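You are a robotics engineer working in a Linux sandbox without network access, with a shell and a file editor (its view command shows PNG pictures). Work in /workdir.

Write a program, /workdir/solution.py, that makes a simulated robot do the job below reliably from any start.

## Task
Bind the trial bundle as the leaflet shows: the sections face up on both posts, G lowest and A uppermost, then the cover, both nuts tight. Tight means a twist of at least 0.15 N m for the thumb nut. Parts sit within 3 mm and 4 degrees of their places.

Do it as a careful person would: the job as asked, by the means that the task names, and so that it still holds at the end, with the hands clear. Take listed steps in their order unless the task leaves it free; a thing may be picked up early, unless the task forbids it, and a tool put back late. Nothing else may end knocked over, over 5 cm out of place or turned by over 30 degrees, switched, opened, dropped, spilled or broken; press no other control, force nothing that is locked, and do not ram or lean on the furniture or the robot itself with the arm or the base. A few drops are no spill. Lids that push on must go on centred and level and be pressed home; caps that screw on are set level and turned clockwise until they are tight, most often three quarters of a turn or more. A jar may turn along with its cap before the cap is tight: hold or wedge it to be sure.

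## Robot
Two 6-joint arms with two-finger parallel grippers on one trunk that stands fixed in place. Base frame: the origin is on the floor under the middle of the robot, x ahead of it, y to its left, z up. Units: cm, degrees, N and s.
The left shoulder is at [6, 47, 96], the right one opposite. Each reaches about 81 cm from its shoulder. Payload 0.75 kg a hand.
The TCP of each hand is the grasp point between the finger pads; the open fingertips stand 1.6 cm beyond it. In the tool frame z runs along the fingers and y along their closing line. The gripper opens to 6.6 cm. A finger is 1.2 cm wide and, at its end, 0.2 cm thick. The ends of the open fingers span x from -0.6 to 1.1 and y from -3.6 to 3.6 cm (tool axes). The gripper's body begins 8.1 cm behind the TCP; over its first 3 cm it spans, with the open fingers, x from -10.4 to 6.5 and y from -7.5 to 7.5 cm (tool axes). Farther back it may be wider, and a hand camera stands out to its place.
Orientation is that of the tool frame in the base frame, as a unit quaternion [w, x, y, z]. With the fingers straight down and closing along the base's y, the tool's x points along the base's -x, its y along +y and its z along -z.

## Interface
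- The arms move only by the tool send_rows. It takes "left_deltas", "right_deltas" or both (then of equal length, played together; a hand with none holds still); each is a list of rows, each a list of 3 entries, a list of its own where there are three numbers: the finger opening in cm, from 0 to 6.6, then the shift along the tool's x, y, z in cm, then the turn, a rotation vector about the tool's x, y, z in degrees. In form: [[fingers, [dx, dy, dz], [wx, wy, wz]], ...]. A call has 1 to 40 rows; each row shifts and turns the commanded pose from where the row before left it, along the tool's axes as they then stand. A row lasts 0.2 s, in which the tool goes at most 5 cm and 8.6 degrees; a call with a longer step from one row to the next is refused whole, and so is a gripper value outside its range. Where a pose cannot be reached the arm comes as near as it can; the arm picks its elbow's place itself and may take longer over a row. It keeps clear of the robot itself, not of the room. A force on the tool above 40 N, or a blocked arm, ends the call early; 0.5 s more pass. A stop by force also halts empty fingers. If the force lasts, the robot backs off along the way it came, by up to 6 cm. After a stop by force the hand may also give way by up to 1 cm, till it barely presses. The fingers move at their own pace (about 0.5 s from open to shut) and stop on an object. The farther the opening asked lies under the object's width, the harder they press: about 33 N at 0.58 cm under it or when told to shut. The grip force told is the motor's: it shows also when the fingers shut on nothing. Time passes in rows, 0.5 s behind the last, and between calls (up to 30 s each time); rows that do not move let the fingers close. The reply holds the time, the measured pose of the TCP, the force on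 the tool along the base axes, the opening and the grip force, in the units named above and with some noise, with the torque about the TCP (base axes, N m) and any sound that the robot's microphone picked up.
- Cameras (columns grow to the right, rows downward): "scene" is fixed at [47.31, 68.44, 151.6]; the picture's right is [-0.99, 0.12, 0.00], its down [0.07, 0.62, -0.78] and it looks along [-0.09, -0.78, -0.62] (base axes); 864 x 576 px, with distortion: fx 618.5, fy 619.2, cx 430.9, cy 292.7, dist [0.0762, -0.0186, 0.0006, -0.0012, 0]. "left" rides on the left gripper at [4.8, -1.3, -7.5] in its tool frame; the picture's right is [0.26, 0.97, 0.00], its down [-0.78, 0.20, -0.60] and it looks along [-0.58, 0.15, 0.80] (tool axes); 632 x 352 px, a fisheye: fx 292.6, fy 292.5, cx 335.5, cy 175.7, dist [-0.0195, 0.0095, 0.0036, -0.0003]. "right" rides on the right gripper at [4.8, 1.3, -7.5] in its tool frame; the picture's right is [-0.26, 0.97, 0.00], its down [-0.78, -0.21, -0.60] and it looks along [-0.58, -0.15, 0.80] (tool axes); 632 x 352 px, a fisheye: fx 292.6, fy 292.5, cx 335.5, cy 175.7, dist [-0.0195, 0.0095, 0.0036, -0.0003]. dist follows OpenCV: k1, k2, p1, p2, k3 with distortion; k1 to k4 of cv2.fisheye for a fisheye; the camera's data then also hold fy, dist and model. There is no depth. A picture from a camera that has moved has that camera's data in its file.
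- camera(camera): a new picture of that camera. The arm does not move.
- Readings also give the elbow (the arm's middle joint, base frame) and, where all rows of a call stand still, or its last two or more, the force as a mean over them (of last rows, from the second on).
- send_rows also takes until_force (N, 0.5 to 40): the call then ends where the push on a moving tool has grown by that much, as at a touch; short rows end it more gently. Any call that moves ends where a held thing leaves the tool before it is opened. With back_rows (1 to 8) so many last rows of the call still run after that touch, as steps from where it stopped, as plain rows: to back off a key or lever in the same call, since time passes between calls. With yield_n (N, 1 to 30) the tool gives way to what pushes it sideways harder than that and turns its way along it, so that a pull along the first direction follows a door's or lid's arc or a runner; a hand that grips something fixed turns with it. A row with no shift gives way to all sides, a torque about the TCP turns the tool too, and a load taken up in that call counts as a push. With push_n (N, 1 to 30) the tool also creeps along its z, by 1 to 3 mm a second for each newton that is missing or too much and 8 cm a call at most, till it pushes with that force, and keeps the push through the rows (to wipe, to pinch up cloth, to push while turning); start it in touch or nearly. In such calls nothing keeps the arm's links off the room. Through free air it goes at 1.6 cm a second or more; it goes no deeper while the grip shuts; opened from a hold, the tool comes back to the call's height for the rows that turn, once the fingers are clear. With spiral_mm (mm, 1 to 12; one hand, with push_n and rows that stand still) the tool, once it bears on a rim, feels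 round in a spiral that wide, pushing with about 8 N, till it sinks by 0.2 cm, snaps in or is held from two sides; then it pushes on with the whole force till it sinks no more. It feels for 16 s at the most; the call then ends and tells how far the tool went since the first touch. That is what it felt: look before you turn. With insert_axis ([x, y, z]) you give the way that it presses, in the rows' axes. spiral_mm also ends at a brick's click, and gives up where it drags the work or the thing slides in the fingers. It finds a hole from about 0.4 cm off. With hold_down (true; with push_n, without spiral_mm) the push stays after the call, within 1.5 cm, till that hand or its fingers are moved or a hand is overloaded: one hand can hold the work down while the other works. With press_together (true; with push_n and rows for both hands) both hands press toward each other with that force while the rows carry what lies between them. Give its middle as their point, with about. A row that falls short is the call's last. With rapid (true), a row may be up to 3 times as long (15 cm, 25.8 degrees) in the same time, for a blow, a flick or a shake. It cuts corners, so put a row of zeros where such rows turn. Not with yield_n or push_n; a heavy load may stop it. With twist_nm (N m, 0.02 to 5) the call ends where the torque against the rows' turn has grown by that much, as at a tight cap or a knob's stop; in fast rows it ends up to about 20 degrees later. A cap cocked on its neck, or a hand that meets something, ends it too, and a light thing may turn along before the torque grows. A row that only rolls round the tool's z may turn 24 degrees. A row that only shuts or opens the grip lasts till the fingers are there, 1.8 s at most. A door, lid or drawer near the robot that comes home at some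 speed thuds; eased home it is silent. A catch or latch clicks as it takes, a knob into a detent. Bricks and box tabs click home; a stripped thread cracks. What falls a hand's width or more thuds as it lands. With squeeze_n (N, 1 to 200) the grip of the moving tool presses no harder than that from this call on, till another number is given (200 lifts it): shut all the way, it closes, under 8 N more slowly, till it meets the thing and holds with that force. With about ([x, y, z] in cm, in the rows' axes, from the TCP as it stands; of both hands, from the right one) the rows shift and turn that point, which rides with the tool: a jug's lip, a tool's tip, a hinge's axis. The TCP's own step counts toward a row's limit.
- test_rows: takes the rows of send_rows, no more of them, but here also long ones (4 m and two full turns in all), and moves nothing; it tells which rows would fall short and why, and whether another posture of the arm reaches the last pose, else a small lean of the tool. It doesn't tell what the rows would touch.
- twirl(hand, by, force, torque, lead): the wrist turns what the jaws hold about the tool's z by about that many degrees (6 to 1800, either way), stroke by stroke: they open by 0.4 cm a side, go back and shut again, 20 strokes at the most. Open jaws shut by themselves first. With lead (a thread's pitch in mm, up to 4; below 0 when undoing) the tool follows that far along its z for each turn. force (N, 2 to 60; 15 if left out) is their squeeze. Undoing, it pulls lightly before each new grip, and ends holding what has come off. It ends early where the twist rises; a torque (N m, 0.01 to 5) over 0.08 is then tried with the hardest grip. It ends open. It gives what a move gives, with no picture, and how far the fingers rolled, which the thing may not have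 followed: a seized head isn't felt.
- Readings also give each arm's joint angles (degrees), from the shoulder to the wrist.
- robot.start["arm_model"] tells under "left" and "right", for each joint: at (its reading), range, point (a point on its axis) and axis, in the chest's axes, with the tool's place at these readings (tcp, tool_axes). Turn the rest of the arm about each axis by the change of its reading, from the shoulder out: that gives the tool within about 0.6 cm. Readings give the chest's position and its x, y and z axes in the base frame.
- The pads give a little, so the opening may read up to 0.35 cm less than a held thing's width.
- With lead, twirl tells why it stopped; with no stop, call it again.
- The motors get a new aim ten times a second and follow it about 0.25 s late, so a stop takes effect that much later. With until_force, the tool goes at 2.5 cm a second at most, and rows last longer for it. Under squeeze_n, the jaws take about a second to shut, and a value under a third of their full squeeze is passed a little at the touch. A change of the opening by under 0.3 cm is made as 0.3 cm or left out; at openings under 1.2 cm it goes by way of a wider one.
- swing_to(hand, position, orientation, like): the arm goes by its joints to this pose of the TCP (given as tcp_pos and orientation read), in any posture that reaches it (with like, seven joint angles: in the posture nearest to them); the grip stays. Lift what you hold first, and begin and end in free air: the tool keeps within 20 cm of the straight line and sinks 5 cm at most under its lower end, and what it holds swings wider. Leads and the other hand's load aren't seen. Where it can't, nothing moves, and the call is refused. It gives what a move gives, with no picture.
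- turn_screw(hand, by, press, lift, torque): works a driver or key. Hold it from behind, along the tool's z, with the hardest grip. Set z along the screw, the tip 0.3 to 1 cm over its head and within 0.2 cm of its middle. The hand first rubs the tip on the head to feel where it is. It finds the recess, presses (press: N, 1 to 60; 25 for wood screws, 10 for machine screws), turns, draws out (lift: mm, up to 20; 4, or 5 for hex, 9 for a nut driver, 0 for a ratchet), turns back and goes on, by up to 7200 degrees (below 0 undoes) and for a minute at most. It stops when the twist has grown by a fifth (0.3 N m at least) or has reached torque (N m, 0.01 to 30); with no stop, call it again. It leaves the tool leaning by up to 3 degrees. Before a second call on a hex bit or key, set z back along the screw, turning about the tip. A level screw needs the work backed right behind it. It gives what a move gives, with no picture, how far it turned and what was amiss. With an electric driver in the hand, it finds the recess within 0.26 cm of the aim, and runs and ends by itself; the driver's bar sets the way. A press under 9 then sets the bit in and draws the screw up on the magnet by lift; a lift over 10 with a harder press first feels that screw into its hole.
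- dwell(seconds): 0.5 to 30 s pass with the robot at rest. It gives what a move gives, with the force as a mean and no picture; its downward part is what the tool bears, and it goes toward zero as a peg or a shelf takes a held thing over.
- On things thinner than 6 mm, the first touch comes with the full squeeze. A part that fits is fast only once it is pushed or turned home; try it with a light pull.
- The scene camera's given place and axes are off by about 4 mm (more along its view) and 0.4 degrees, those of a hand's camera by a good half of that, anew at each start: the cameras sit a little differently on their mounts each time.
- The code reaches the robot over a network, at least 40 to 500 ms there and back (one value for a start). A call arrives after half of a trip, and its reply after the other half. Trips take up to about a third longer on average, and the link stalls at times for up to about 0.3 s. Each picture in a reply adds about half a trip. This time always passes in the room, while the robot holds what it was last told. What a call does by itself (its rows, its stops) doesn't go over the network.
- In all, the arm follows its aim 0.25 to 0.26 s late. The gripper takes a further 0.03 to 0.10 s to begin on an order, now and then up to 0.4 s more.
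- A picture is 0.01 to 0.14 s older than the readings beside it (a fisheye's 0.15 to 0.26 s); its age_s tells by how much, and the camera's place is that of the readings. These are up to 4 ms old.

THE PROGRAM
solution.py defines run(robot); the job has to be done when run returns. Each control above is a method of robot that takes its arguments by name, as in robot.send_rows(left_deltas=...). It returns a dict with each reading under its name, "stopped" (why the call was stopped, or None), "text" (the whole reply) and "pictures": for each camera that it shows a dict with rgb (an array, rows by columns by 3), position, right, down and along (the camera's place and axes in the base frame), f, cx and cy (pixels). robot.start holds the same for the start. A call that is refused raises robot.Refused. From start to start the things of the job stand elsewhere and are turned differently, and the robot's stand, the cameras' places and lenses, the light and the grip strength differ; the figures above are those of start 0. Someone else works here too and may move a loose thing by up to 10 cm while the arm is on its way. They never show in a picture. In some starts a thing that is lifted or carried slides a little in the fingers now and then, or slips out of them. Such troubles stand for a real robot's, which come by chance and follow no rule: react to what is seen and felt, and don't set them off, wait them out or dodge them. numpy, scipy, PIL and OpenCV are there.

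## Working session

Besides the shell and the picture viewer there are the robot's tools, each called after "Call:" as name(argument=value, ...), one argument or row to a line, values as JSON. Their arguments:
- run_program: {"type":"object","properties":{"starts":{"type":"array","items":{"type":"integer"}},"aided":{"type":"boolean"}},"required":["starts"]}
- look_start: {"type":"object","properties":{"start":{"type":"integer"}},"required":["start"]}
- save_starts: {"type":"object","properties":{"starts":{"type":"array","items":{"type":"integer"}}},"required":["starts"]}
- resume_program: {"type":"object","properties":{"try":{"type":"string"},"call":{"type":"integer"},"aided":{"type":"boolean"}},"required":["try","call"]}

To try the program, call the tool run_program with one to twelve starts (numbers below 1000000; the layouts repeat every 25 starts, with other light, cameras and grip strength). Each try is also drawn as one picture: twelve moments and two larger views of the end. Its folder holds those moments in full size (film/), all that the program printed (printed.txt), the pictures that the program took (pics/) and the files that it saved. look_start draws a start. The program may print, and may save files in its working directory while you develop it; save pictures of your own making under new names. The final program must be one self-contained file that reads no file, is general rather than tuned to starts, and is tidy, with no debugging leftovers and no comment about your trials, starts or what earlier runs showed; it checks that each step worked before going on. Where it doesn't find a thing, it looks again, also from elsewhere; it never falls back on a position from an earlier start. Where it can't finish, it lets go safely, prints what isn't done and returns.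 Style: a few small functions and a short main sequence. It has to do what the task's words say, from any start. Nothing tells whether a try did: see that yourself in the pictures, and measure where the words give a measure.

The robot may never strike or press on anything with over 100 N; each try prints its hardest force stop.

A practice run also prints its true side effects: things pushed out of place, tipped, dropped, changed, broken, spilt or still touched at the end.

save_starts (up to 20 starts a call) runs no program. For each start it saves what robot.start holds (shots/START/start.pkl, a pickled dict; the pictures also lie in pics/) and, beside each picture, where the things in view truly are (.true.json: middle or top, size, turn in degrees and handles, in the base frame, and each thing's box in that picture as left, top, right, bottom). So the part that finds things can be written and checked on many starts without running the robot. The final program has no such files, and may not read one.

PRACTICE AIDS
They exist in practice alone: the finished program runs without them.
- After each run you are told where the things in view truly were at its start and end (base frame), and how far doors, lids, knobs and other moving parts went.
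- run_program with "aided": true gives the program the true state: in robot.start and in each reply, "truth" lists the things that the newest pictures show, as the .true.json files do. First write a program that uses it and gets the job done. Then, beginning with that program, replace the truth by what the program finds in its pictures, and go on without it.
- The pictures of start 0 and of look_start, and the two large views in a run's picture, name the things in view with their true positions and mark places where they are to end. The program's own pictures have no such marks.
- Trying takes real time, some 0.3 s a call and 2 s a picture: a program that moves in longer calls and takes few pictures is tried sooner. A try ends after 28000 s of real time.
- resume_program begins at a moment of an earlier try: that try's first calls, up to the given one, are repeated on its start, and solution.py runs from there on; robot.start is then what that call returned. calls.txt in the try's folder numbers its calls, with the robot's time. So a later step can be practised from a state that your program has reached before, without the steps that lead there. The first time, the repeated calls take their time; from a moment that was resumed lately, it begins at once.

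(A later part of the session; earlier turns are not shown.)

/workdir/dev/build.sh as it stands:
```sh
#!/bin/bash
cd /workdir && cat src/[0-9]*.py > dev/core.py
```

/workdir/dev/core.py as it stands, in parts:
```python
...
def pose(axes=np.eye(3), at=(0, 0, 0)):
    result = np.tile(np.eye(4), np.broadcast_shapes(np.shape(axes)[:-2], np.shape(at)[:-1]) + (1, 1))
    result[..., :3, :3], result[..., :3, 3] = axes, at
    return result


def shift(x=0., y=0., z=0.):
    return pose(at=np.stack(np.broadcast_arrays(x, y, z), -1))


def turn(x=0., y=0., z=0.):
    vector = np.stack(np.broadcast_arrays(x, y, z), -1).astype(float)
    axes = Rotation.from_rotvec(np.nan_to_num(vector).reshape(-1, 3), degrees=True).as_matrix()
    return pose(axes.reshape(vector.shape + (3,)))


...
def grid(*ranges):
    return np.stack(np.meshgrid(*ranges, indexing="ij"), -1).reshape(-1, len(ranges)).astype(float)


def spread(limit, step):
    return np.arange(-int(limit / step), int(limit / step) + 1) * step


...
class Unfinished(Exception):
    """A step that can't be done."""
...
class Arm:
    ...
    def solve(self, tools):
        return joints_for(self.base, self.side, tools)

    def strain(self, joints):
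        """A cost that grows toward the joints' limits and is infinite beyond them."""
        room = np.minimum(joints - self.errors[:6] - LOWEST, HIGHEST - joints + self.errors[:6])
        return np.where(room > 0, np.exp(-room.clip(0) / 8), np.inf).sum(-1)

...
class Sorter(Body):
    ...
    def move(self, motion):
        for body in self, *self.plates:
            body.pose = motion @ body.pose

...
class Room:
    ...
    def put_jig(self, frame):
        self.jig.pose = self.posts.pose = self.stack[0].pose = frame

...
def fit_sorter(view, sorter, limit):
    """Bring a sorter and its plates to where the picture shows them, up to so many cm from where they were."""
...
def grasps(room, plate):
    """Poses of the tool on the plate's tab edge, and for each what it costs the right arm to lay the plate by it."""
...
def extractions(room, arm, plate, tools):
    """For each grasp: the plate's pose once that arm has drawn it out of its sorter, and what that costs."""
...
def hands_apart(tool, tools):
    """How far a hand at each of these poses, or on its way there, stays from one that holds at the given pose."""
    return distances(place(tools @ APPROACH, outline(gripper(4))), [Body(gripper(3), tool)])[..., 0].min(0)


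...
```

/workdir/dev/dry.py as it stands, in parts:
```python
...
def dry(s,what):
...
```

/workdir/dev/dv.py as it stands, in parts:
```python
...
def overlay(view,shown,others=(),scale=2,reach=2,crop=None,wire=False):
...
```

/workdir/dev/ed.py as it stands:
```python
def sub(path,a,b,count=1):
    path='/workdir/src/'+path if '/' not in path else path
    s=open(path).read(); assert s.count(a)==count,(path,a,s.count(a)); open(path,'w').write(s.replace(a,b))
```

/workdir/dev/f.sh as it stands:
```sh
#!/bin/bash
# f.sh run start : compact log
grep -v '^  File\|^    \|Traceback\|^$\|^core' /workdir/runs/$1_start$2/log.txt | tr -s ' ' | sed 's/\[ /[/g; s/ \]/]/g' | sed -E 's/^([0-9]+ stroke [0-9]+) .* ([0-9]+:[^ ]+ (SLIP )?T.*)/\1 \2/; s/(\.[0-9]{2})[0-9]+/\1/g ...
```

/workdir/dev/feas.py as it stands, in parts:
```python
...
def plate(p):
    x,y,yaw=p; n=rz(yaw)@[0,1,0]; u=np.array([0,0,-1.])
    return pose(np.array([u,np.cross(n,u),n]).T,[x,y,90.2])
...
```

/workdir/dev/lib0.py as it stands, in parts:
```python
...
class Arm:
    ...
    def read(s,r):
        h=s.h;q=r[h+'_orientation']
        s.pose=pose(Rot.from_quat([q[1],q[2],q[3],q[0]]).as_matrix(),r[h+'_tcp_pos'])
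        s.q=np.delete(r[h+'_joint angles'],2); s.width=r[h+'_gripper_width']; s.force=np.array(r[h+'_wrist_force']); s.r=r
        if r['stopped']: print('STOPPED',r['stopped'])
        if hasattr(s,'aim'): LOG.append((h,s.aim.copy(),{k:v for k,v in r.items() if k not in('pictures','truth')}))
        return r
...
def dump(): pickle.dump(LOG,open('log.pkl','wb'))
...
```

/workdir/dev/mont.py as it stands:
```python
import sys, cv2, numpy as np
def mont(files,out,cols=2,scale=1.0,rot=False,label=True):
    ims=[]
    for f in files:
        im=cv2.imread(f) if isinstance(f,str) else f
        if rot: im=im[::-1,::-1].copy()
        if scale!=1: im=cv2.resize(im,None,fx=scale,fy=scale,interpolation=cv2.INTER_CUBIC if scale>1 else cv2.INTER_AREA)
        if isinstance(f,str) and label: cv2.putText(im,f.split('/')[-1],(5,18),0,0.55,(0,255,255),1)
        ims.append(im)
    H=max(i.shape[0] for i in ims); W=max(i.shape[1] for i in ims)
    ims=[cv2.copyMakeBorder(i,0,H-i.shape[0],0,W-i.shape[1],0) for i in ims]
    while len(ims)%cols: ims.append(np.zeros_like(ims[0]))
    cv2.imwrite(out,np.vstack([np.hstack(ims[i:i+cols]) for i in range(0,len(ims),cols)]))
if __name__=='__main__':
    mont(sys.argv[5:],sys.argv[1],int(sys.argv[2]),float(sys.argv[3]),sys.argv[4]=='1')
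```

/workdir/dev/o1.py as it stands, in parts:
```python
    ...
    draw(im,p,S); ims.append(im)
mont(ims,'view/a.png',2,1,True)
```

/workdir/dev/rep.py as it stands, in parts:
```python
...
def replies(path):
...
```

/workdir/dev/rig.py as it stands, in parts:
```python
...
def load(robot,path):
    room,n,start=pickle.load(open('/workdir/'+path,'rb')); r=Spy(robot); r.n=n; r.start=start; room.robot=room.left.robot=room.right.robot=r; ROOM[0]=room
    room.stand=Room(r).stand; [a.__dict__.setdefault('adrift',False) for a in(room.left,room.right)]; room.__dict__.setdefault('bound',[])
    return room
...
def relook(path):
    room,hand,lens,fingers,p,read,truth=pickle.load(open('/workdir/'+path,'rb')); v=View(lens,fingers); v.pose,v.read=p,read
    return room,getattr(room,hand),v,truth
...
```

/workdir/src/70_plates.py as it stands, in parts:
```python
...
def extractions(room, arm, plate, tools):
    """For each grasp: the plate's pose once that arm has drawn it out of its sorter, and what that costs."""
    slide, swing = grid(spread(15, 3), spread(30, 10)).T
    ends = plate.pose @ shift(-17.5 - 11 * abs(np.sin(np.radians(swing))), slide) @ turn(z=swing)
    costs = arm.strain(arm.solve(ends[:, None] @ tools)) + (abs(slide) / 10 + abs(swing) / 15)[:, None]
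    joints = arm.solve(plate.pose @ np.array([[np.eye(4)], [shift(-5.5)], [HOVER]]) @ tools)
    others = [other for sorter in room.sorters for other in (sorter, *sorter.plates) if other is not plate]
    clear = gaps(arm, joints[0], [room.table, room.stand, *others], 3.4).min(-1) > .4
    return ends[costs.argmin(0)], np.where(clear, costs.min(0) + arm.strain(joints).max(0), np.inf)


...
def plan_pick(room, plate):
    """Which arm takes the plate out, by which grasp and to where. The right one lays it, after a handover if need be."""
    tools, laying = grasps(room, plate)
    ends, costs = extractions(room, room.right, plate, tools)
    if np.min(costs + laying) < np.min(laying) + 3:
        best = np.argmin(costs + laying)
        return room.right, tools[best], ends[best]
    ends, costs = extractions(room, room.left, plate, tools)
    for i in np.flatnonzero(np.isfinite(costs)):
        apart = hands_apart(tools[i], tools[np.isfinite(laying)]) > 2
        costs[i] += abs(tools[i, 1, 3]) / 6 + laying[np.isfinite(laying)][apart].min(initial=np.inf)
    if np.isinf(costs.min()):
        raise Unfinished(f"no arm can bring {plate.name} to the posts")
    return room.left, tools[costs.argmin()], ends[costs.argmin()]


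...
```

```bash
cd /workdir && cat > dev/pp1.py <<'E'
import os; os.environ['OMP_NUM_THREADS']=os.environ['OPENBLAS_NUM_THREADS']='1'
import sys,glob,re; sys.path.insert(0,'/workdir/dev')
from rig import *
room,arm,view,truth=relook('runs/050_start540/look281.pkl'); plate=room.plates[4]; s=[s for s in room.sorters if plate in s.plates][0]
C=(cases := grid(spread(9, 1.5), spread(60, 10), (0, 180)))[abs(cases @ [4, 1, 0]) <= 50]
for k in 0,1:
    tools,laying=grasps(room,plate); print('lay',np.isfinite(laying).sum(),laying.min(),C[laying.argmin()])
    for a in room.right,room.left:
        e,c=extractions(room,a,plate,tools); f=np.isfinite(c); print(a.hand,f.sum(),(f&np.isfinite(laying)).sum(),[(C[i].tolist(),round(c[i],1),round(laying[i],1)) for i in np.argsort(c)[:8] if f[i]])
    for i in np.flatnonzero(f):
        ap=hands_apart(tools[i],tools[np.isfinite(laying)]); print(C[i],ap.max(), a.solve(plate.pose @ np.array([np.eye(4), shift(-5.5), HOVER]) @ tools[i]).round(0).tolist())
    core.fit_sorter(view,s,1)
E
python3 dev/pp1.py; cat dev/dry.py | head -50
```

```text
lay 185 1.16002239653836 [  0.   0. 180.]
right 52 22 [([-9.0, 40.0, 180.0], np.float64(0.1), np.float64(inf)), ([-7.5, 40.0, 180.0], np.float64(0.1), np.float64(inf)), ([-9.0, 40.0, 0.0], np.float64(0.1), np.float64(inf)), ([-7.5, 40.0, 0.0], np.float64(0.2), np.float64(inf)), ([-6.0, 40.0, 180.0], np.float64(0.2), np.float64(inf)), ([-9.0, 50.0, 180.0], np.float64(0.2), np.float64(7.6)), ([-7.5, 50.0, 180.0], np.float64(0.2), np.float64(7.4)), ([-6.0, 50.0, 180.0], np.float64(0.2), np.float64(7.3))]
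left 6 1 [([-3.0, 60.0, 180.0], np.float64(1.3), np.float64(inf)), ([-3.0, 60.0, 0.0], np.float64(1.3), np.float64(inf)), ([-4.5, 60.0, 180.0], np.float64(1.4), np.float64(inf)), ([-4.5, 60.0, 0.0], np.float64(1.4), np.float64(inf)), ([-6.0, 60.0, 180.0], np.float64(1.6), np.float64(6.9)), ([-6.0, 60.0, 0.0], np.float64(1.6), np.float64(inf))]
[-6. 60.  0.] 10.434355 [[66.0, 53.0, 57.0, -61.0, 83.0, -70.0], [66.0, 49.0, 54.0, -60.0, 86.0, -76.0], [65.0, 66.0, 19.0, -61.0, 95.0, -92.0]]
[ -6.  60. 180.] 10.434355 [[66.0, 53.0, 57.0, -61.0, 83.0, 110.0], [66.0, 49.0, 54.0, -60.0, 86.0, 104.0], [65.0, 66.0, 19.0, -61.0, 95.0, 88.0]]
[-4.5 60.   0. ] 9.135316 [[64.0, 53.0, 57.0, -61.0, 82.0, -71.0], [64.0, 48.0, 55.0, -61.0, 85.0, -77.0], [64.0, 65.0, 21.0, -61.0, 93.0, -92.0]]
[ -4.5  60.  180. ] 9.164418 [[64.0, 53.0, 57.0, -61.0, 82.0, 109.0], [64.0, 48.0, 55.0, -61.0, 85.0, 103.0], [64.0, 65.0, 21.0, -61.0, 93.0, 88.0]]
[-3. 60.  0.] 7.86538 [[63.0, 53.0, 57.0, -62.0, 80.0, -72.0], [63.0, 48.0, 55.0, -61.0, 84.0, -78.0], [63.0, 65.0, 21.0, -60.0, 92.0, -93.0]]
[ -3.  60. 180.] 7.86538 [[63.0, 53.0, 57.0, -62.0, 80.0, 108.0], [63.0, 48.0, 55.0, -61.0, 84.0, 102.0], [63.0, 65.0, 21.0, -60.0, 92.0, 87.0]]
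lay 185 1.16002239653836 [  0.   0. 180.]
right 54 24 [([-9.0, 40.0, 180.0], np.float64(0.1), np.float64(inf)), ([-7.5, 40.0, 180.0], np.float64(0.1), np.float64(inf)), ([-9.0, 40.0, 0.0], np.float64(0.1), np.float64(inf)), ([-6.0, 40.0, 180.0], np.float64(0.1), np.float64(inf)), ([-9.0, 30.0, 180.0], np.float64(0.2), np.float64(8.1)), ([-7.5, 40.0, 0.0], np.float64(0.2), np.float64(inf)), ([-6.0, 40.0, 0.0], np.float64(0.2), np.float64(inf)), ([-9.0, 50.0, 180.0], np.float64(0.2), np.float64(7.6))]
left 0 0 []
"""kinematic dry run with ideal perception: finds planning failures"""
import os; os.environ['OMP_NUM_THREADS']=os.environ['OPENBLAS_NUM_THREADS']='1'
from t3 import *
import traceback
LOG=[]
def follow(arm,path,pace=1.,**k):
    path=np.atleast_2d(path); st=arm.strain(path)
    if not np.isfinite(st).all(): LOG.append(f'LIMIT {arm.hand} {sys._getframe(1).f_code.co_name}<{sys._getframe(2).f_code.co_name}:{sys._getframe(2).f_lineno} {path[np.argmax(st)].round()}')
    full=np.vstack([arm.joints,path]); STAT[0]+=abs(np.diff(full,axis=0)).max(1).sum()
    if sys._getframe(1).f_code.co_name=='glide' and abs(np.diff(full,axis=0)).max()>12: LOG.append(f'JUMP {arm.hand} {sys._getframe(2).f_code.co_name}:{sys._getframe(2).f_lineno}')
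    arm.told=arm.links(path[-1])[2]
    if arm.held: arm.held.pose=arm.tool@arm.in_hand
    return True
STAT=[0]
def grip(arm,o,squeeze=200): arm.opening=o; arm.width=o or .3
def clasp(arm,plate): arm.width=plate.thickness; arm.opening=0; arm.held,arm.in_hand=plate,inv(arm.tool)@plate.pose; return True
def look(arm):
    v=arm.view(arm.robot.start); v.pose=arm.tool@arm.mount; v.read=arm.joints; v.scatter=np.eye(6); return v
core.Arm.halt=""; core.Arm.follow=follow; core.Arm.settle=lambda a,t,*r,**k:follow(a,[a.solve(t)])*0; core.Arm.grip=grip; core.Arm.look=look; core.Arm.resume=lambda a:None; core.Arm.calibrate=lambda a,v:a.sightings.append(0)
core.clasp=clasp; core.register=lambda *a:True; core.see_held=lambda *a:True
core.fit=lambda view,shown,*a,**k:np.full((len(shown),2),99)
core.fit_sorter=lambda v,s,l:np.full((len(s.plates),2),99)
core.print=lambda *a,**k:None
_route=core.route
def route(arm,goal,obs,margin):
    if margin<3: LOG.append(f"margin {margin} "+"<".join(f.name for f in traceback.extract_stack()[::-1][2:6]))
    return _route(arm,goal,obs,margin)
core.route=route
HAND=[]; _h=core.hand_over; core.hand_over=lambda *a:(HAND.append(1),_h(*a))
_w=core.watch_posts
def w(room,p,t):
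    v=_w(room,p,t); e=place(inv(room.jig.pose),v.pose[:3,3])-5.25*Z
    g=inv(room.right.in_hand); LOG.append(f"{p.name[-1]}{'h' if HAND else ''} {g[1,3]:.0f}/{np.degrees(np.arctan2(g[1,2],g[0,2])):.0f}{'f'*int(g[2,1]<0)}"); HAND.clear()
    return v
core.watch_posts=w; core.press_down=lambda *a:LOG.append("press")
def dry(s,what):
    room=setup(s); true=room.sorters; frames={x:x.pose for x in true}; jig=room.jig.pose; room.sorters=[]; room.unseen=Room(room.robot).unseen; nuts,room.nuts=room.nuts,[]
    for a in(room.left,room.right): a.take_in(room.robot.start)
    def fj(r): r.put_jig(jig); return True
    core.find_jig=fj
    def spot(v,c,pl):
        x=min(true,key=lambda x:norm(x.pose[:3,3]-c)); return Sorter(x.pose,x.plates)
    core.spot_sorter=spot
    LOG.clear(); STAT[0]=0; t=time.time(); at='survey'
    try:
        core.survey(room)
        for p in room.plates: at=p.name; core.lay(room,p)
    except Unfinished as e: LOG.append(f'!! {at}: {e} '+'<'.join(f.name for f in traceback.extract_tb(e.__traceback__)[::-1][:4]))
    print(s,f'{time.time()-t:.0f}s travel {STAT[0]:.0f}',*LOG,sep=' | ',flush=True)
if __name__=='__main__':
```

```bash
cd /workdir && python3 - <<'E'
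import sys; sys.path.insert(0,'dev')
from ed import sub
sub('70_plates.py','''    ends, costs = extractions(room, room.right, plate, tools)
    if np.min(costs + laying) < np.min(laying) + 3:
        best = np.argmin(costs + laying)
        return room.right, tools[best], ends[best]
    ends, costs = extractions(room, room.left, plate, tools)
    for i in np.flatnonzero(np.isfinite(costs)):
        apart = hands_apart(tools[i], tools[np.isfinite(laying)]) > 2
        costs[i] += abs(tools[i, 1, 3]) / 6 + laying[np.isfinite(laying)][apart].min(initial=np.inf)
    if np.isinf(costs.min()):
        raise Unfinished(f"no arm can bring {plate.name} to the posts")
    return room.left, tools[costs.argmin()], ends[costs.argmin()]
''','''    arm, (ends, costs), usable = room.right, extractions(room, room.right, plate, tools), np.isfinite(laying)
    costs += laying
    if costs.min() > laying.min() + 3:
        left_ends, left_costs = extractions(room, room.left, plate, tools)
        for i in np.flatnonzero(np.isfinite(left_costs)):
            apart = hands_apart(tools[i], tools[usable]) > 2
            left_costs[i] += abs(tools[i, 1, 3]) / 6 + laying[usable][apart].min(initial=np.inf)
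        if np.isfinite(left_costs.min()):
            arm, ends, costs = room.left, left_ends, left_costs
    if np.isinf(costs.min()):
        raise Unfinished(f"no arm can bring {plate.name} to the posts")
    return arm, tools[costs.argmin()], ends[costs.argmin()]
''')
E
dev/build.sh; cat dev/t3.py; tail -4 dev/dry.py
```

```text
from d2 import *
from layouts import layout
import time
def setup(s):
    r=Fake(s); room=Room(r); L=layout(s); room.put_jig(shift(L['jig'][0]+6.2,L['jig'][1],BOARD)); room.unseen=[]
    by={('V' if p.name=='cover' else p.name[-1]):p for p in room.plates}
    for ks in('EAGC','VDBF'):
        c=np.mean([L['plates'][k] for k in ks],0); room.sorters.append(Sorter(shift(c[0],c[1],74)@turn(z=L['plates'][ks[0]][2]),[by[k] for k in ks]))
    for n in L['nuts']:
        b=Round(np.zeros((1,3)),NUT_RADIUS,0,NUT_HEIGHT); b.pose=shift(*n,TABLE); room.nuts=getattr(room,"nuts",[])+[Nut(b.pose)]
    for a in(room.left,room.right): a.told=a.links(np.array([0,-35,95,0,100,0.]))[2]
    return room
def sa(plate,tool): return f"({tool[1,3]:.1f},{np.degrees(np.arctan2(tool[1,2],tool[0,2])):.0f}{'f' if tool[2,1]<0 else ''})"
if __name__=='__main__':
  for s in range(25):
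    room=setup(s); out=[]; t=time.time()
    for p in room.plates:
        so=[x for x in room.sorters if p in x.slots][0]
        try:
            arm,tool,end=plan_pick(room,p); o=arm.hand[0]+sa(p,tool); del so.slots[p]
            if arm is room.left:
                arm.held=p; arm.in_hand=inv(tool); arm.told=end@tool; p.pose=end; q=meeting(room,p); tools,costs=taking_grasps(room,p); tool=tools[costs.argmin()]; o+=sa(p,tool); arm.held=None; arm.told=arm.links(np.array([0,-35,95,0,100,0.]))[2]
        except Unfinished as e: o='!!'+str(e); so.slots.pop(p,0); room.left.held=None
        out.append(o); room.stack.append(p)
    print(s,round(time.time()-t),' '.join(out))
    except Unfinished as e: LOG.append(f'!! {at}: {e} '+'<'.join(f.name for f in traceback.extract_tb(e.__traceback__)[::-1][:4]))
    print(s,f'{time.time()-t:.0f}s travel {STAT[0]:.0f}',*LOG,sep=' | ',flush=True)
if __name__=='__main__':
    for s in eval(sys.argv[1]): dry(s,0)
```

```bash
cd /workdir && cat > dev/dry2.py <<'E'
"""dry run with perturbed things and arm errors; prints only troubles"""
import dry,sys,io,contextlib
from dry import *
from multiprocessing import Pool
core.shows_all=lambda *a:True; core.anchor=lambda r:None
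_s=dry.setup
def one(k):
    rnd=np.random.default_rng(k)
    def setup(s):
        room=_s(s); room.put_jig(shift(*rnd.normal(0,.4,2))@room.jig.pose@turn(z=rnd.normal(0,.4)))
        for x in room.sorters: x.move(x.pose@shift(*rnd.normal(0,SIG,2))@turn(z=rnd.normal(0,2*SIG))@inv(x.pose))
        for a in room.left,room.right: a.errors[:6]=rnd.normal(0,.7*ARM_DOUBT[:6])
        return room
    dry.setup=setup; o=io.StringIO()
    with contextlib.redirect_stdout(o):
        try: dry.dry(k%25,0)
        except Exception as e: print('!!',repr(e),traceback.format_exc()[-300:])
    bad=[p.strip() for p in o.getvalue().split('|') if any(w in p for w in('!!','LIMIT','JUMP','margin 0'))]
    if bad: print(k,k%25,*bad,sep=' | ',flush=True)
SIG=float(sys.argv[3])
Pool(2).map(one,range(int(sys.argv[1]),int(sys.argv[2])),1)
E
cd dev && time timeout 570 python3 dry2.py 0 50 1
```

```text
Traceback (most recent call last):
  File "/workdir/dev/dry2.py", line 6, in <module>
    _s=dry.setup
       ^^^^^^^^^
AttributeError: 'function' object has no attribute 'setup'

real	0m0.426s
user	0m0.321s
sys	0m0.050s
```

```bash
cd /workdir/dev && sed -i 's/^import dry,sys/import dry as D,sys/; s/dry\.setup/D.setup/g; s/dry\.dry/D.dry/' dry2.py && time timeout 570 python3 dry2.py 0 50 1
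```

```text
0 | 0 | !! section G: section G can't be taken take_out<lay<dry
2 | 2 | !! section G: no arm can bring section G to the posts plan_pick<take_out<lay<dry
3 | 3 | LIMIT left glide<close_in:629 [ 47.  -9. 137. -65.  11. -95.] | LIMIT left glide<take_out:1082 [ 49.  -6. 135. -67.  10. -95.] | !! section G: section G can't be taken take_out<lay<dry
4 | 4 | LIMIT right glide<take_out:1073 [ 62.  60.  14. -12.  94.  21.] | JUMP right take_out:1073 | LIMIT right <lambda><close_in:628 [ 65.  65.  11. -16. 100.  25.] | LIMIT right glide<close_in:629 [ 69.  64.  11. -17.  99.  24.] | LIMIT right glide<take_out:1082 [ 68.  65.  11. -17.  97.  23.] | LIMIT left glide<take_out:1073 [ 64.  -6. 134. -20.  11. -59.] | JUMP left take_out:1073 | LIMIT left <lambda><close_in:628 [  69.   -3.  141. -136.    8.   64.] | LIMIT left glide<close_in:629 [  70.   -1.  142. -139.    9.   65.] | LIMIT left glide<take_out:1082 [  69.    3.  139. -146.   10.   71.] | JUMP left take_out:1082 | !! section G: section G can't be taken take_out<lay<dry
5 | 5 | LIMIT right glide<take_out:1073 [50. 61. 11. -5. 93. 27.] | JUMP right take_out:1073 | LIMIT right <lambda><close_in:628 [51. 63. 11.  0. 93. 29.] | LIMIT right glide<take_out:1082 [48. 65. 11. -2. 90. 27.] | LIMIT right glide<take_out:1073 [ 49.  58.  11.   4. 110.  28.] | LIMIT right <lambda><close_in:628 [ 52.  60.  11.   5. 110.  31.] | LIMIT right glide<take_out:1082 [ 50.  60.  11.   3. 108.  29.] | LIMIT right glide<take_out:1073 [49. 60. 11. -5. 88. 26.] | JUMP right take_out:1073 | LIMIT right glide<take_out:1082 [47. 64. 11. -5. 85. 27.] | !! section G: no arm can bring section G to the posts plan_pick<take_out<lay<dry
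6 | 6 | LIMIT right glide<take_out:1073 [ 59.  63.  11. -11.  97.  20.] | JUMP right take_out:1073 | LIMIT right <lambda><close_in:628 [ 61.  65.  11. -13.  98.  23.] | LIMIT right glide<close_in:629 [ 62.  67.  11. -13. 100.  21.] | LIMIT right glide<take_out:1082 [ 62.  69.  11. -13.  99.  21.] | !! section G: no arm can bring section G to the posts plan_pick<take_out<lay<dry
7 | 7 | !! section G: no arm can bring section G to the posts plan_pick<take_out<lay<dry
8 | 8 | !! section G: no arm can bring section G to the posts plan_pick<take_out<lay<dry
9 | 9 | LIMIT left glide<take_out:1073 [ 48. -12. 138. -43.  14. -75.] | LIMIT left glide<close_in:629 [ 56.  -7. 142. -79.  15. -31.] | !! section G: section G can't be taken take_out<lay<dry
11 | 11 | LIMIT left glide<take_out:1073 [ 54. -14. 143. -44.  11. -61.] | JUMP left take_out:1073 | LIMIT left <lambda><close_in:628 [ 65. -19. 153. -86.  10.  -8.] | LIMIT left glide<close_in:629 [ 62. -16. 153. -93.  10.   0.] | LIMIT left glide<take_out:1082 [  60.  -10.  150. -110.   10.   17.] | JUMP left take_out:1082 | !! section G: section G can't be taken take_out<lay<dry
10 | 10 | !! section G: section G can't be taken take_out<lay<dry
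13 | 13 | LIMIT right glide<take_out:1082 [ 6. 58. 11. 12. 83.  8.] | !! section F: section F can't be taken take_out<lay<dry
12 | 12 | !! section F: no arm can bring section F to the posts plan_pick<take_out<lay<dry
14 | 14 | LIMIT left glide<take_out:1073 [ 52.   7. 122. -96.  15. -64.] | LIMIT left <lambda><close_in:628 [  49.    3.  134. -134.   11.  -24.] | LIMIT left glide<close_in:629 [  48.    6.  132. -135.   14.  -22.] | LIMIT left glide<take_out:1082 [  47.   11.  128. -140.   15.  -17.] | LIMIT left glide<take_out:1073 [  37.   33.   62.   15.   79. -171.] | LIMIT left <lambda><close_in:628 [  33.   27.   75.   20.   75. -177.] | LIMIT left glide<close_in:629 [  32.   29.   75.   21.   77. -178.] | LIMIT left glide<take_out:1082 [  32.   31.   76.   22.   75. -177.] | !! section G: section G can't be taken take_out<lay<dry
15 | 15 | LIMIT right glide<take_out:1073 [ 63.  63.  11. -13.  85.  30.] | JUMP right take_out:1073 | LIMIT right <lambda><close_in:628 [ 67.  65.  11. -17.  90.  34.] | LIMIT right glide<close_in:629 [ 69.  66.  11. -15.  90.  31.] | LIMIT right glide<take_out:1082 [ 69.  68.  11. -15.  88.  30.] | !! section G: section G can't be taken take_out<lay<dry
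16 | 16 | !! section G: no arm can bring section G to the posts plan_pick<take_out<lay<dry
17 | 17 | !! section G: no arm can bring section G to the posts plan_pick<take_out<lay<dry
18 | 18 | LIMIT right glide<take_out:1073 [ 75.  63.  11. -32. 101.  66.] | LIMIT right <lambda><close_in:628 [ 76.  66.  11. -34. 101.  68.] | LIMIT right glide<close_in:629 [ 76.  67.  11. -34. 100.  68.] | LIMIT right glide<take_out:1082 [ 75.  69.  11. -34.  99.  68.] | LIMIT right glide<take_out:1073 [ 81.  67.  11. -43. 101.  71.] | LIMIT right <lambda><close_in:628 [ 80.  67.  14. -43.  98.  73.] | LIMIT right glide<take_out:1082 [ 79.  68.  15. -43.  96.  72.] | !! section G: section G can't be taken take_out<lay<dry
19 | 19 | !! section G: section G doesn't go onto the posts lay<dry
21 | 21 | !! section G: no arm can bring section G to the posts plan_pick<take_out<lay<dry
20 | 20 | LIMIT left glide<take_out:1073 [18. 66. 11. 24. 99. 27.] | LIMIT left glide<take_out:1082 [21. 66. 14. 23. 96. 25.] | LIMIT right glide<take_out:1073 [-17.  72.  11.  46. 107. 165.] | !! section F: section F can't be taken take_out<lay<dry
22 | 22 | LIMIT left glide<take_out:1073 [  29.   19.   87.   25.   76. -168.] | LIMIT left <lambda><close_in:628 [  29.   19.   92.   27.   72. -170.] | LIMIT left glide<close_in:629 [  29.   20.   93.   31.   71. -168.] | LIMIT left glide<take_out:1076 [  29.   21.   93.   31.   70. -168.] | !! section G: section G doesn't go onto the posts lay<dry
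23 | 23 | LIMIT left glide<take_out:1073 [30. 59. 11.  6. 99. 27.] | LIMIT left <lambda><close_in:628 [ 31.  62.  11.   1. 101.  29.] | LIMIT left glide<close_in:629 [ 33.  63.  11.  -0. 102.  28.] | LIMIT left glide<take_out:1082 [ 33.  65.  11.  -0. 101.  28.] | !! section G: section G doesn't go onto the posts lay<dry
24 | 24 | LIMIT left glide<close_in:629 [  37.   13.  107.   29.   59. -168.] | !! section G: section G can't be taken take_out<lay<dry
25 | 0 | LIMIT right glide<take_out:1073 [62. 62. 11.  3. 97. 45.] | JUMP right take_out:1073 | LIMIT right <lambda><close_in:628 [ 62.  64.  11.   4. 100.  46.] | LIMIT right glide<close_in:629 [64. 66. 11.  3. 99. 46.] | LIMIT right glide<take_out:1082 [65. 67. 11.  3. 97. 46.] | LIMIT right glide<take_out:1073 [60. 62. 11.  7. 95. 43.] | JUMP right take_out:1073 | LIMIT right <lambda><close_in:628 [60. 64. 11.  7. 99. 44.] | LIMIT right glide<close_in:629 [62. 65. 11.  6. 98. 43.] | LIMIT right glide<take_out:1082 [62. 67. 11.  5. 96. 44.] | !! section G: section G can't be taken take_out<lay<dry
26 | 1 | LIMIT right glide<take_out:1082 [ 59.  59.  14. -21.  92.  26.] | LIMIT right glide<take_out:1073 [ 62.  62.  11. -23.  94.  30.] | LIMIT right glide<take_out:1082 [ 61.  65.  11. -29.  89.  29.] | !! section G: section G can't be taken take_out<lay<dry
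27 | 2 | !! section G: no arm can bring section G to the posts plan_pick<take_out<lay<dry
29 | 4 | LIMIT right glide<take_out:1073 [51. 60. 11. -5. 91. 18.] | JUMP right take_out:1073 | LIMIT right <lambda><close_in:628 [54. 64. 11. -6. 95. 18.] | LIMIT right glide<close_in:629 [53. 64. 11. -5. 95. 19.] | LIMIT right glide<take_out:1082 [52. 65. 11. -5. 93. 19.] | LIMIT right glide<take_out:1073 [ 56.  65.  11. -22.  66.  22.] | LIMIT right glide<close_in:629 [ 61.  70.  11. -31.  63.  27.] | LIMIT right glide<take_out:1082 [ 59.  70.  11. -30.  62.  26.] | LIMIT left <lambda><close_in:628 [ 16.  72.  11.  52. 113.  58.] | LIMIT left glide<close_in:629 [ 15.  71.  12.  48. 109.  58.] | LIMIT left glide<take_out:1082 [ 17.  72.  11.  47. 107.  59.] | LIMIT left <lambda><close_in:628 [ 26.  62.  11.  15. 104.  66.] | LIMIT left glide<take_out:1082 [ 25.  62.  11.  10. 100.  66.] | !! section G: section G can't be taken take_out<lay<dry
28 | 3 | LIMIT left glide<take_out:1073 [  40.   -3.  154. -169.   40.   20.] | JUMP left take_out:1073 | LIMIT left <lambda><close_in:628 [  39.    6.  159. -177.   53.   28.] | LIMIT left glide<close_in:629 [  38.    8.  158. -175.   52.   31.] | LIMIT left glide<take_out:1082 [  37.   11.  153. -175.   50.   31.] | LIMIT left glide<take_out:1073 [ 33. -12. 136.  29.  25. 176.] | JUMP left take_out:1073 | LIMIT left glide<close_in:629 [  44.  -10.  145.   -4.    8. -145.] | LIMIT left glide<take_out:1076 [  43.   -5.  143.   -5.    4. -144.] | !! section F: section F can't be taken take_out<lay<dry
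30 | 5 | LIMIT right glide<take_out:1073 [ 61.  61.  18. -23.  78.  31.] | JUMP right take_out:1073 | !! section G: section G can't be taken take_out<lay<dry
31 | 6 | !! section G: section G can't be taken take_out<lay<dry
33 | 8 | !! section G: no arm can bring section G to the posts plan_pick<take_out<lay<dry
34 | 9 | !! section G: no arm can bring section G to the posts plan_pick<take_out<lay<dry
35 | 10 | !! section G: no arm can bring section G to the posts plan_pick<take_out<lay<dry
32 | 7 | LIMIT left glide<take_out:1073 [ 41.  -0. 129. -88.  12. -67.] | LIMIT left glide<take_out:1073 [  36.    5.  114.   38.   40. -173.] | LIMIT left <lambda><close_in:628 [  39.    2.  122.   42.   36. -175.] | LIMIT left glide<close_in:629 [  38.    3.  122.   46.   35. -177.] | LIMIT left glide<take_out:1082 [  39.    6.  120.   48.   33. -177.] | !! section C: no arm can bring section C to the posts plan_pick<take_out<lay<dry
37 | 12 | !! section G: no arm can bring section G to the posts plan_pick<take_out<lay<dry
36 | 11 | !! section G: section G doesn't go onto the posts lay<dry
38 | 13 | !! section G: no arm can bring section G to the posts plan_pick<take_out<lay<dry
39 | 14 | !! section G: no arm can bring section G to the posts plan_pick<take_out<lay<dry
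40 | 15 | !! section F: section F can't be taken take_out<lay<dry
41 | 16 | !! section G: no arm can bring section G to the posts plan_pick<take_out<lay<dry
42 | 17 | LIMIT left glide<take_out:1073 [  36.  -14.  130.   23.   38. -173.] | LIMIT left glide<close_in:629 [  43.  -12.  138.   24.   27. -171.] | !! section G: section G can't be taken take_out<lay<dry
43 | 18 | LIMIT right glide<take_out:1073 [68. 61. 11.  6. 96. 68.] | JUMP right take_out:1073 | LIMIT right <lambda><close_in:628 [68. 63. 11.  6. 95. 67.] | LIMIT right glide<close_in:629 [68. 63. 11.  5. 94. 70.] | LIMIT right glide<take_out:1082 [68. 65. 11.  5. 93. 70.] | !! section G: section G can't be taken take_out<lay<dry
45 | 20 | !! section G: no arm can bring section G to the posts plan_pick<take_out<lay<dry
44 | 19 | !! section G: section G doesn't go onto the posts lay<dry
46 | 21 | !! section G: section G can't be taken take_out<lay<dry
47 | 22 | !! section G: no arm can bring section G to the posts plan_pick<take_out<lay<dry
48 | 23 | !! section G: no arm can bring section G to the posts plan_pick<take_out<lay<dry
49 | 24 | LIMIT left glide<take_out:1073 [  30.   -5.  124.   37.   40. -172.] | LIMIT left <lambda><close_in:628 [  32.   -8.  133.   42.   36. -177.] | LIMIT left glide<close_in:629 [  29.   -8.  133.   49.   37. -176.] | JUMP left close_in:629 | LIMIT left glide<take_out:1082 [  31.   -4.  131.   52.   33. -177.] | JUMP left take_out:1082 | !! section G: section G can't be taken take_out<lay<dry
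real	3m59.208s
user	7m35.340s
sys	0m2.559s
```

```bash
cd /workdir/dev && sed -i 's/arm.told=arm.links(path\[-1\])\[2\]/arm.told=links(arm.shoulder,arm.side,path[-1]-arm.errors[:6])[2]/' dry.py && sed -i 's/print(k,k%25,\*bad,/print(k,k%25,len(bad),*bad[:1],*bad[1:][-1:],/' dry2.py && (time timeout 1500 python3 dry2.py 0 50 1) > /tmp/dry2.txt 2>&1; head -30 /tmp/dry2.txt | cut -c1-200
```

```text
Still running in the background as job /tmp/bash_jobs.1000/9342392ec0d0 (pid 6708).
```

```bash
head -30 /tmp/dry2.txt | cut -c1-220
```

```text
14 | 14 | 1 | LIMIT left glide<take_out:1077 [  48.    6.  120. -109.   16.  -62.]
38 | 13 | 2 | LIMIT left glide<take_out:1077 [  33.  -25.  151. -122.   10.  -52.] | JUMP left take_out:1077

real	12m17.292s
user	23m5.318s
sys	0m2.790s
```

```bash
cd /workdir && python3 - <<'E'
import sys; sys.path.insert(0,'dev')
from ed import sub
sub('70_plates.py','''    slide, swing = grid(spread(15, 3), spread(30, 10)).T
    ends = plate.pose @ shift(-17.5 - 11 * abs(np.sin(np.radians(swing))), slide) @ turn(z=swing)
    costs = arm.strain(arm.solve(ends[:, None] @ tools)) + (abs(slide) / 10 + abs(swing) / 15)[:, None]
''','''    (aside, swing), part = grid(spread(15, 3), spread(30, 10)).T, np.c_[[.3, .65, 1]]
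    rise = 5.5 + part * (12 + 11 * abs(np.sin(np.radians(swing))))
    ways = plate.pose @ shift(-rise, part * aside) @ turn(z=part * swing)
    costs = arm.strain(arm.solve(ways[:, :, None] @ tools)).max(0) + (abs(aside) / 10 + abs(swing) / 15)[:, None]
''')
sub('70_plates.py',"return ends[costs.argmin(0)], np.where","return ways[-1, costs.argmin(0)], np.where")
E
dev/build.sh; grep " stroke" runs/050_start525/log.txt | tail -9 | sed 's/T\[.*y/y/' | cut -c1-260; grep " stroke" runs/050_start529/log.txt | tail -2| sed 's/T\[.*y/y/' | cut -c1-400; grep " stroke" runs/049_start508/log.txt | tail -2| sed 's/T\[.*y/y/' | cut -c1-400
```

```text
1017 stroke 2175 15:-0.00/-0.0/2.19 30:-0.07/0.0/2.19 45:-0.18/0.0/2.19 60:-0.16/0.0/2.19 75:-0.02/0.0/2.19  y-177 t0
1028 stroke 2250 15:0.01/0.0/2.04 30:-0.08/0.0/2.04 45:-0.08/0.0/2.04 60:0.04/0.0/2.04 75:0.10/0.0/2.04  y113 t0
1039 stroke 2325 15:0.16/0.0/2.16 30:0.10/0.1/2.19 45:-0.06/0.1/2.13 60:0.12/0.1/2.04 75:0.29/0.1/2.04  y70 t0
1049 stroke 2385 15:-0.07/-0.1/2.16 30:0.13/-0.1/2.04 45:0.20/-0.1/2.04 60:0.41/-0.1/2.07  y41 t0
1060 stroke 2460 15:0.16/0.1/2.04 30:0.25/0.2/2.1 45:0.03/0.3/2.1 60:-0.05/0.4/2.01 75:0.27/0.3/2.07  y33 t0
1071 stroke 2535 15:-0.09/0.0/2.07 30:0.25/0.1/2.1 45:0.02/0.2/2.1 60:-0.03/0.4/2.01 75:0.23/0.3/2.04  y31 t0
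1082 stroke 2610 15:-0.10/0.0/2.07 30:0.33/0.1/2.07 45:0.17/0.2/2.13 60:0.17/0.4/1.98 75:-0.00/0.5/2.01  y27 t0
1091 stroke 2655 15:-0.10/0.1/2.1 30:0.24/0.1/2.04 45:0.17/0.2/2.13 SLIP y26 t0
1100 stroke 2700 15:0.01/-0.0/2.13 30:0.24/-0.0/2.04 45:0.22/0.1/2.16 SLIP y25 t0
857 stroke 2275 15:0.04/0.0/2.07 30:0.05/0.0/2.07 45:0.04/0.0/2.07 60:0.05/0.1/2.07 75:0.03/0.0/2.07 90:0.06/0.0/2.04 105:0.05/0.0/2.04 120:0.08/-0.0/2.04 135:0.10/-0.0/2.04 150:0.13/-0.1/2.04 165:0.14/-0.0/2.04 180:0.21/-0.0/2.04 195:0.21/-0.1/2.07 210:0.34/-0.0/2.07  y-122 t180
868 stroke 2320 15:0.17/0.1/2.04 30:0.23/0.3/1.94 45:-0.01/1.1/0.0 SLIP y-126 t180
726 stroke 2250 15:0.06/0.0/2.05 30:-0.00/-0.0/2.05 45:0.20/0.0/2.05 60:0.06/0.1/2.05 75:0.10/0.1/2.06 90:0.17/0.3/2.14 SLIP y-129 t0
736 stroke 2325 15:0.02/-0.1/2.18 30:0.02/0.0/2.06 45:0.13/0.1/2.06 60:0.17/0.2/2.14 75:0.13/0.3/2.17 SLIP y-154 t0
```

```bash
cd /workdir && cat > dev/nl1.py <<'E'
"""index of looks at loose / held nuts with truth"""
import sys,glob,re,pickle,numpy as np; sys.path.insert(0,'/workdir/dev')
from rig import *
O=[]
for d in sorted(sum((glob.glob(f'runs/{r}_start*') for r in sys.argv[1:]),[])):
    if not os.path.exists(d+'/replies.txt'): continue
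    for n,f in re.findall(r'#(\d+) look<look<(find_nut|pick_nut|seat_nut|rest_nut) camera',open(d+'/replies.txt').read()):
        t=pickle.load(open(f'{d}/look{int(n):03d}.pkl','rb'))[-1]
        O.append((d,int(n),f,[(x['centre'],x['tilt'],x['yaw']) for x in t or [] if x['name'].startswith('thumb')]))
pickle.dump(O,open('/tmp/nl1.pkl','wb')); print(len(O))
import collections; S=collections.defaultdict(list)
for d,n,f,T in O:
    for c,t,y in T:
        if t>40: S[d[5:],t].append(f'{n}{f[0]}')
for k,v in S.items(): print(k,*v)
E
python3 dev/nl1.py 038 040 041 048 049 050; cat dev/d2.py | head -40
```

```text
802
('040_start20', 180) 623p 626p 648s
('040_start20', 179) 636s
('048_start310', 43) 457s
('048_start316', 90) 488p 491p 499s 511s 609f 612f 615f 618f 622p 626f 629f 632f 635f 639p 643f 646f 649f 652f 656p 660f 663f 666f 669f 673p 677f 680f 683f 686f 690p 694f 697f 700f 703f 707p 711f 714f 717f 720f 724p 728f 731f 734f 737f 741p
('048_start320', 180) 490f 494p 515p 527f 530f 534p 544s 554s 647f 650f 653f 656f 660p 668s 680s
('048_start320', 177) 505r
('050_start529', 180) 702p 706p 711f 715f 719f 724p 729f 733f 737f 742p 762s
('050_start529', 179) 753s
import sys; sys.path.insert(0,'/workdir/dev')
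from core import *
import core, pickle, glob
from cam import loadpic
from mont import mont
np.set_printoptions(precision=2,suppress=True,linewidth=200)
def overlay(view,shown,others=(),scale=2,reach=2,crop=None,wire=(),gamma=1):
    im=cv2.resize(view.lens['rgb'][:,:,::-1],None,fx=scale,fy=scale,interpolation=cv2.INTER_CUBIC)
    if gamma!=1: im=(255*(im/255)**gamma).astype(np.uint8)
    for b in shown:
        pts,n,miss,w=crossings(view,b,[*shown,*others],reach)
        if not len(pts): continue
        px=view.project(pts)
        for p,nn,m,ww in zip(px,n,miss,w):
            c=(0,255,0) if ww>0 and abs(m)<1.2 else (0,0,255)
            cv2.circle(im,tuple(np.round(((p+.5)*scale-.5)*16).astype(int)),14,c,-1,cv2.LINE_AA,4)
    for b in wire:
        for s in b.solids:
            px=(view.project(place(b.pose,s.points))+.5)*scale-.5
            cv2.polylines(im,[cv2.convexHull(px.astype(np.int32))],True,(255,255,0),1)
    if crop is not None:
        c=((view.project(np.array([crop[0]]))[0])*scale).astype(int); h=crop[1]
        im=cv2.copyMakeBorder(im,h,h,h,h,0); c=np.clip(c,0,np.array(im.shape[1::-1])-2*h); im=im[c[1]:c[1]+2*h,c[0]:c[0]+2*h]
    return im
class Fake:
    def __init__(s,n): s.start=pickle.load(open(f'/workdir/shots/{n}/start.pkl','rb'))
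```

```bash
cd /workdir && cat > dev/nl2.py <<'E'
import sys; sys.path.insert(0,'/workdir/dev')
from rig import *
ims=[]
for d,ns in [('040_start20',[623,626,636]),('048_start320',[490,494,505,515,534,544,660]),('050_start529',[702,706,724,742,753]),('048_start316',[488,618,622,639,656]),('049_start511',[669,741,680,665])]:
    for n in ns:
        room,arm,view,truth=relook(f'runs/{d}/look{n:03d}.pkl'); T=[t for t in truth if t['name'].startswith('thumb')]
        t=min(T,key=lambda t:norm(t['centre']-view.pose[:3,3])-t['tilt']); c=np.array([t['centre']]); r=norm(c-view.pose[:3,3])
        im=overlay(view,[],scale=r/6.5,crop=(c[0],110)).copy(); cv2.putText(im,f"{d[9:]}/{n} t{t['tilt']} v{np.degrees(np.arccos((view.pose[2,3]-c[0,2])/r)):.0f}",(2,14),0,.5,(0,0,255)); ims.append(im)
cv2.imwrite('view/a.png',np.vstack([np.hstack(ims[i:i+6]) for i in range(0,24,6)]))
E
python3 dev/nl2.py; dev/f.sh 050 529 | grep -A28 "STOP 697"
```

```text
 STOP 697 send_rows stopped in row 4 (right hand): the held thing left the tool; the commanded pose is now the measured one [('cos
697 pinch right [168.37 0.23 0.01] 2.38 0.08 [43.91 13.24 126.23 -0.46 40.7 -114.17]
702 spots [0.42] [29.26 -18.73 74.]
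702 nut 4 [34 44] [29.09 -18.41 74.] [-0. 0. 1.] 
702 pinch right [348.41 -5.95 0.01] 1.79 0.20 [54.23 26.16 118.26 -9.74 33.47 73.85]
706 spots [0.91] [28.76 -18.23 74.]
706 nut 0 [28 54] [28.78 -18.31 73.97] [0. -0. 1.] T[28.8, -17.9][74.0, 75.3] y-88 t180
711 spots [0.52] [29.01 -17.73 74.]
711 nut 13 [31 54] [29.13 -18.22 73.96] [-0. -0. 1.] 
715 spots [] []
719 spots [0.72] [28.76 -18.48 74.]
719 nut 0 [40 54] [28.75 -18.41 73.99] [-0. -0. 1.] 
719 pinch right [349.19 -5.66 -0.] 1.75 0.19 [54.05 25.7 119.16 -9.36 33.08 72.61]
724 spots [0.91] [28.76 -18.23 74.]
724 nut 5 [31 54] [28.65 -18.3 73.91] [0. -0. 1.] T[28.8, -17.9][74.0, 75.3] y-88 t180
729 spots [0.54] [29.01 -17.73 74.]
729 nut 1 [32 54] [29.03 -18.17 73.97] [0. -0. 1.] 
733 spots [] []
737 spots [0.71] [28.76 -18.48 74.]
737 nut 6 [46 54] [28.79 -18.39 73.96] [-0. -0. 1.] 
737 pinch right [335.94 -6.16 -0.06] 1.72 0.20 [54.83 26.41 117.97 -10.55 34.94 87.51]
742 spots [0.91] [28.76 -18.23 74.]
742 nut 5 [40 54] [28.7 -18.33 73.9] [0. -0. 1.] T[28.8, -17.9][74.0, 75.3] y-88 t180
746 closed [-0. 0.15 -0.08]
747 grip 2.04 [-0.05 0.17 -0.06 -0.37 0.02 0.18]
753 nut 25 [29 40] [50.81 -15.99 85.89] [0.02 0.01 1.] T[50.7, -15.4][86.4, 87.7] y-35 t179
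753 post 1 [57 63 17 19 0 0] [0.06 -0.23 -0.05]
762 nut 6 [28 34] [50.1 -16.59 84.05] [-0.17 -0.1 0.98] T[49.7, -16.0][84.8, 86.1] y-36 t180
762 seat [0.27 0.16 -1.36] T[49.7, -16.0][84.8, 86.1] y-36 t180
```

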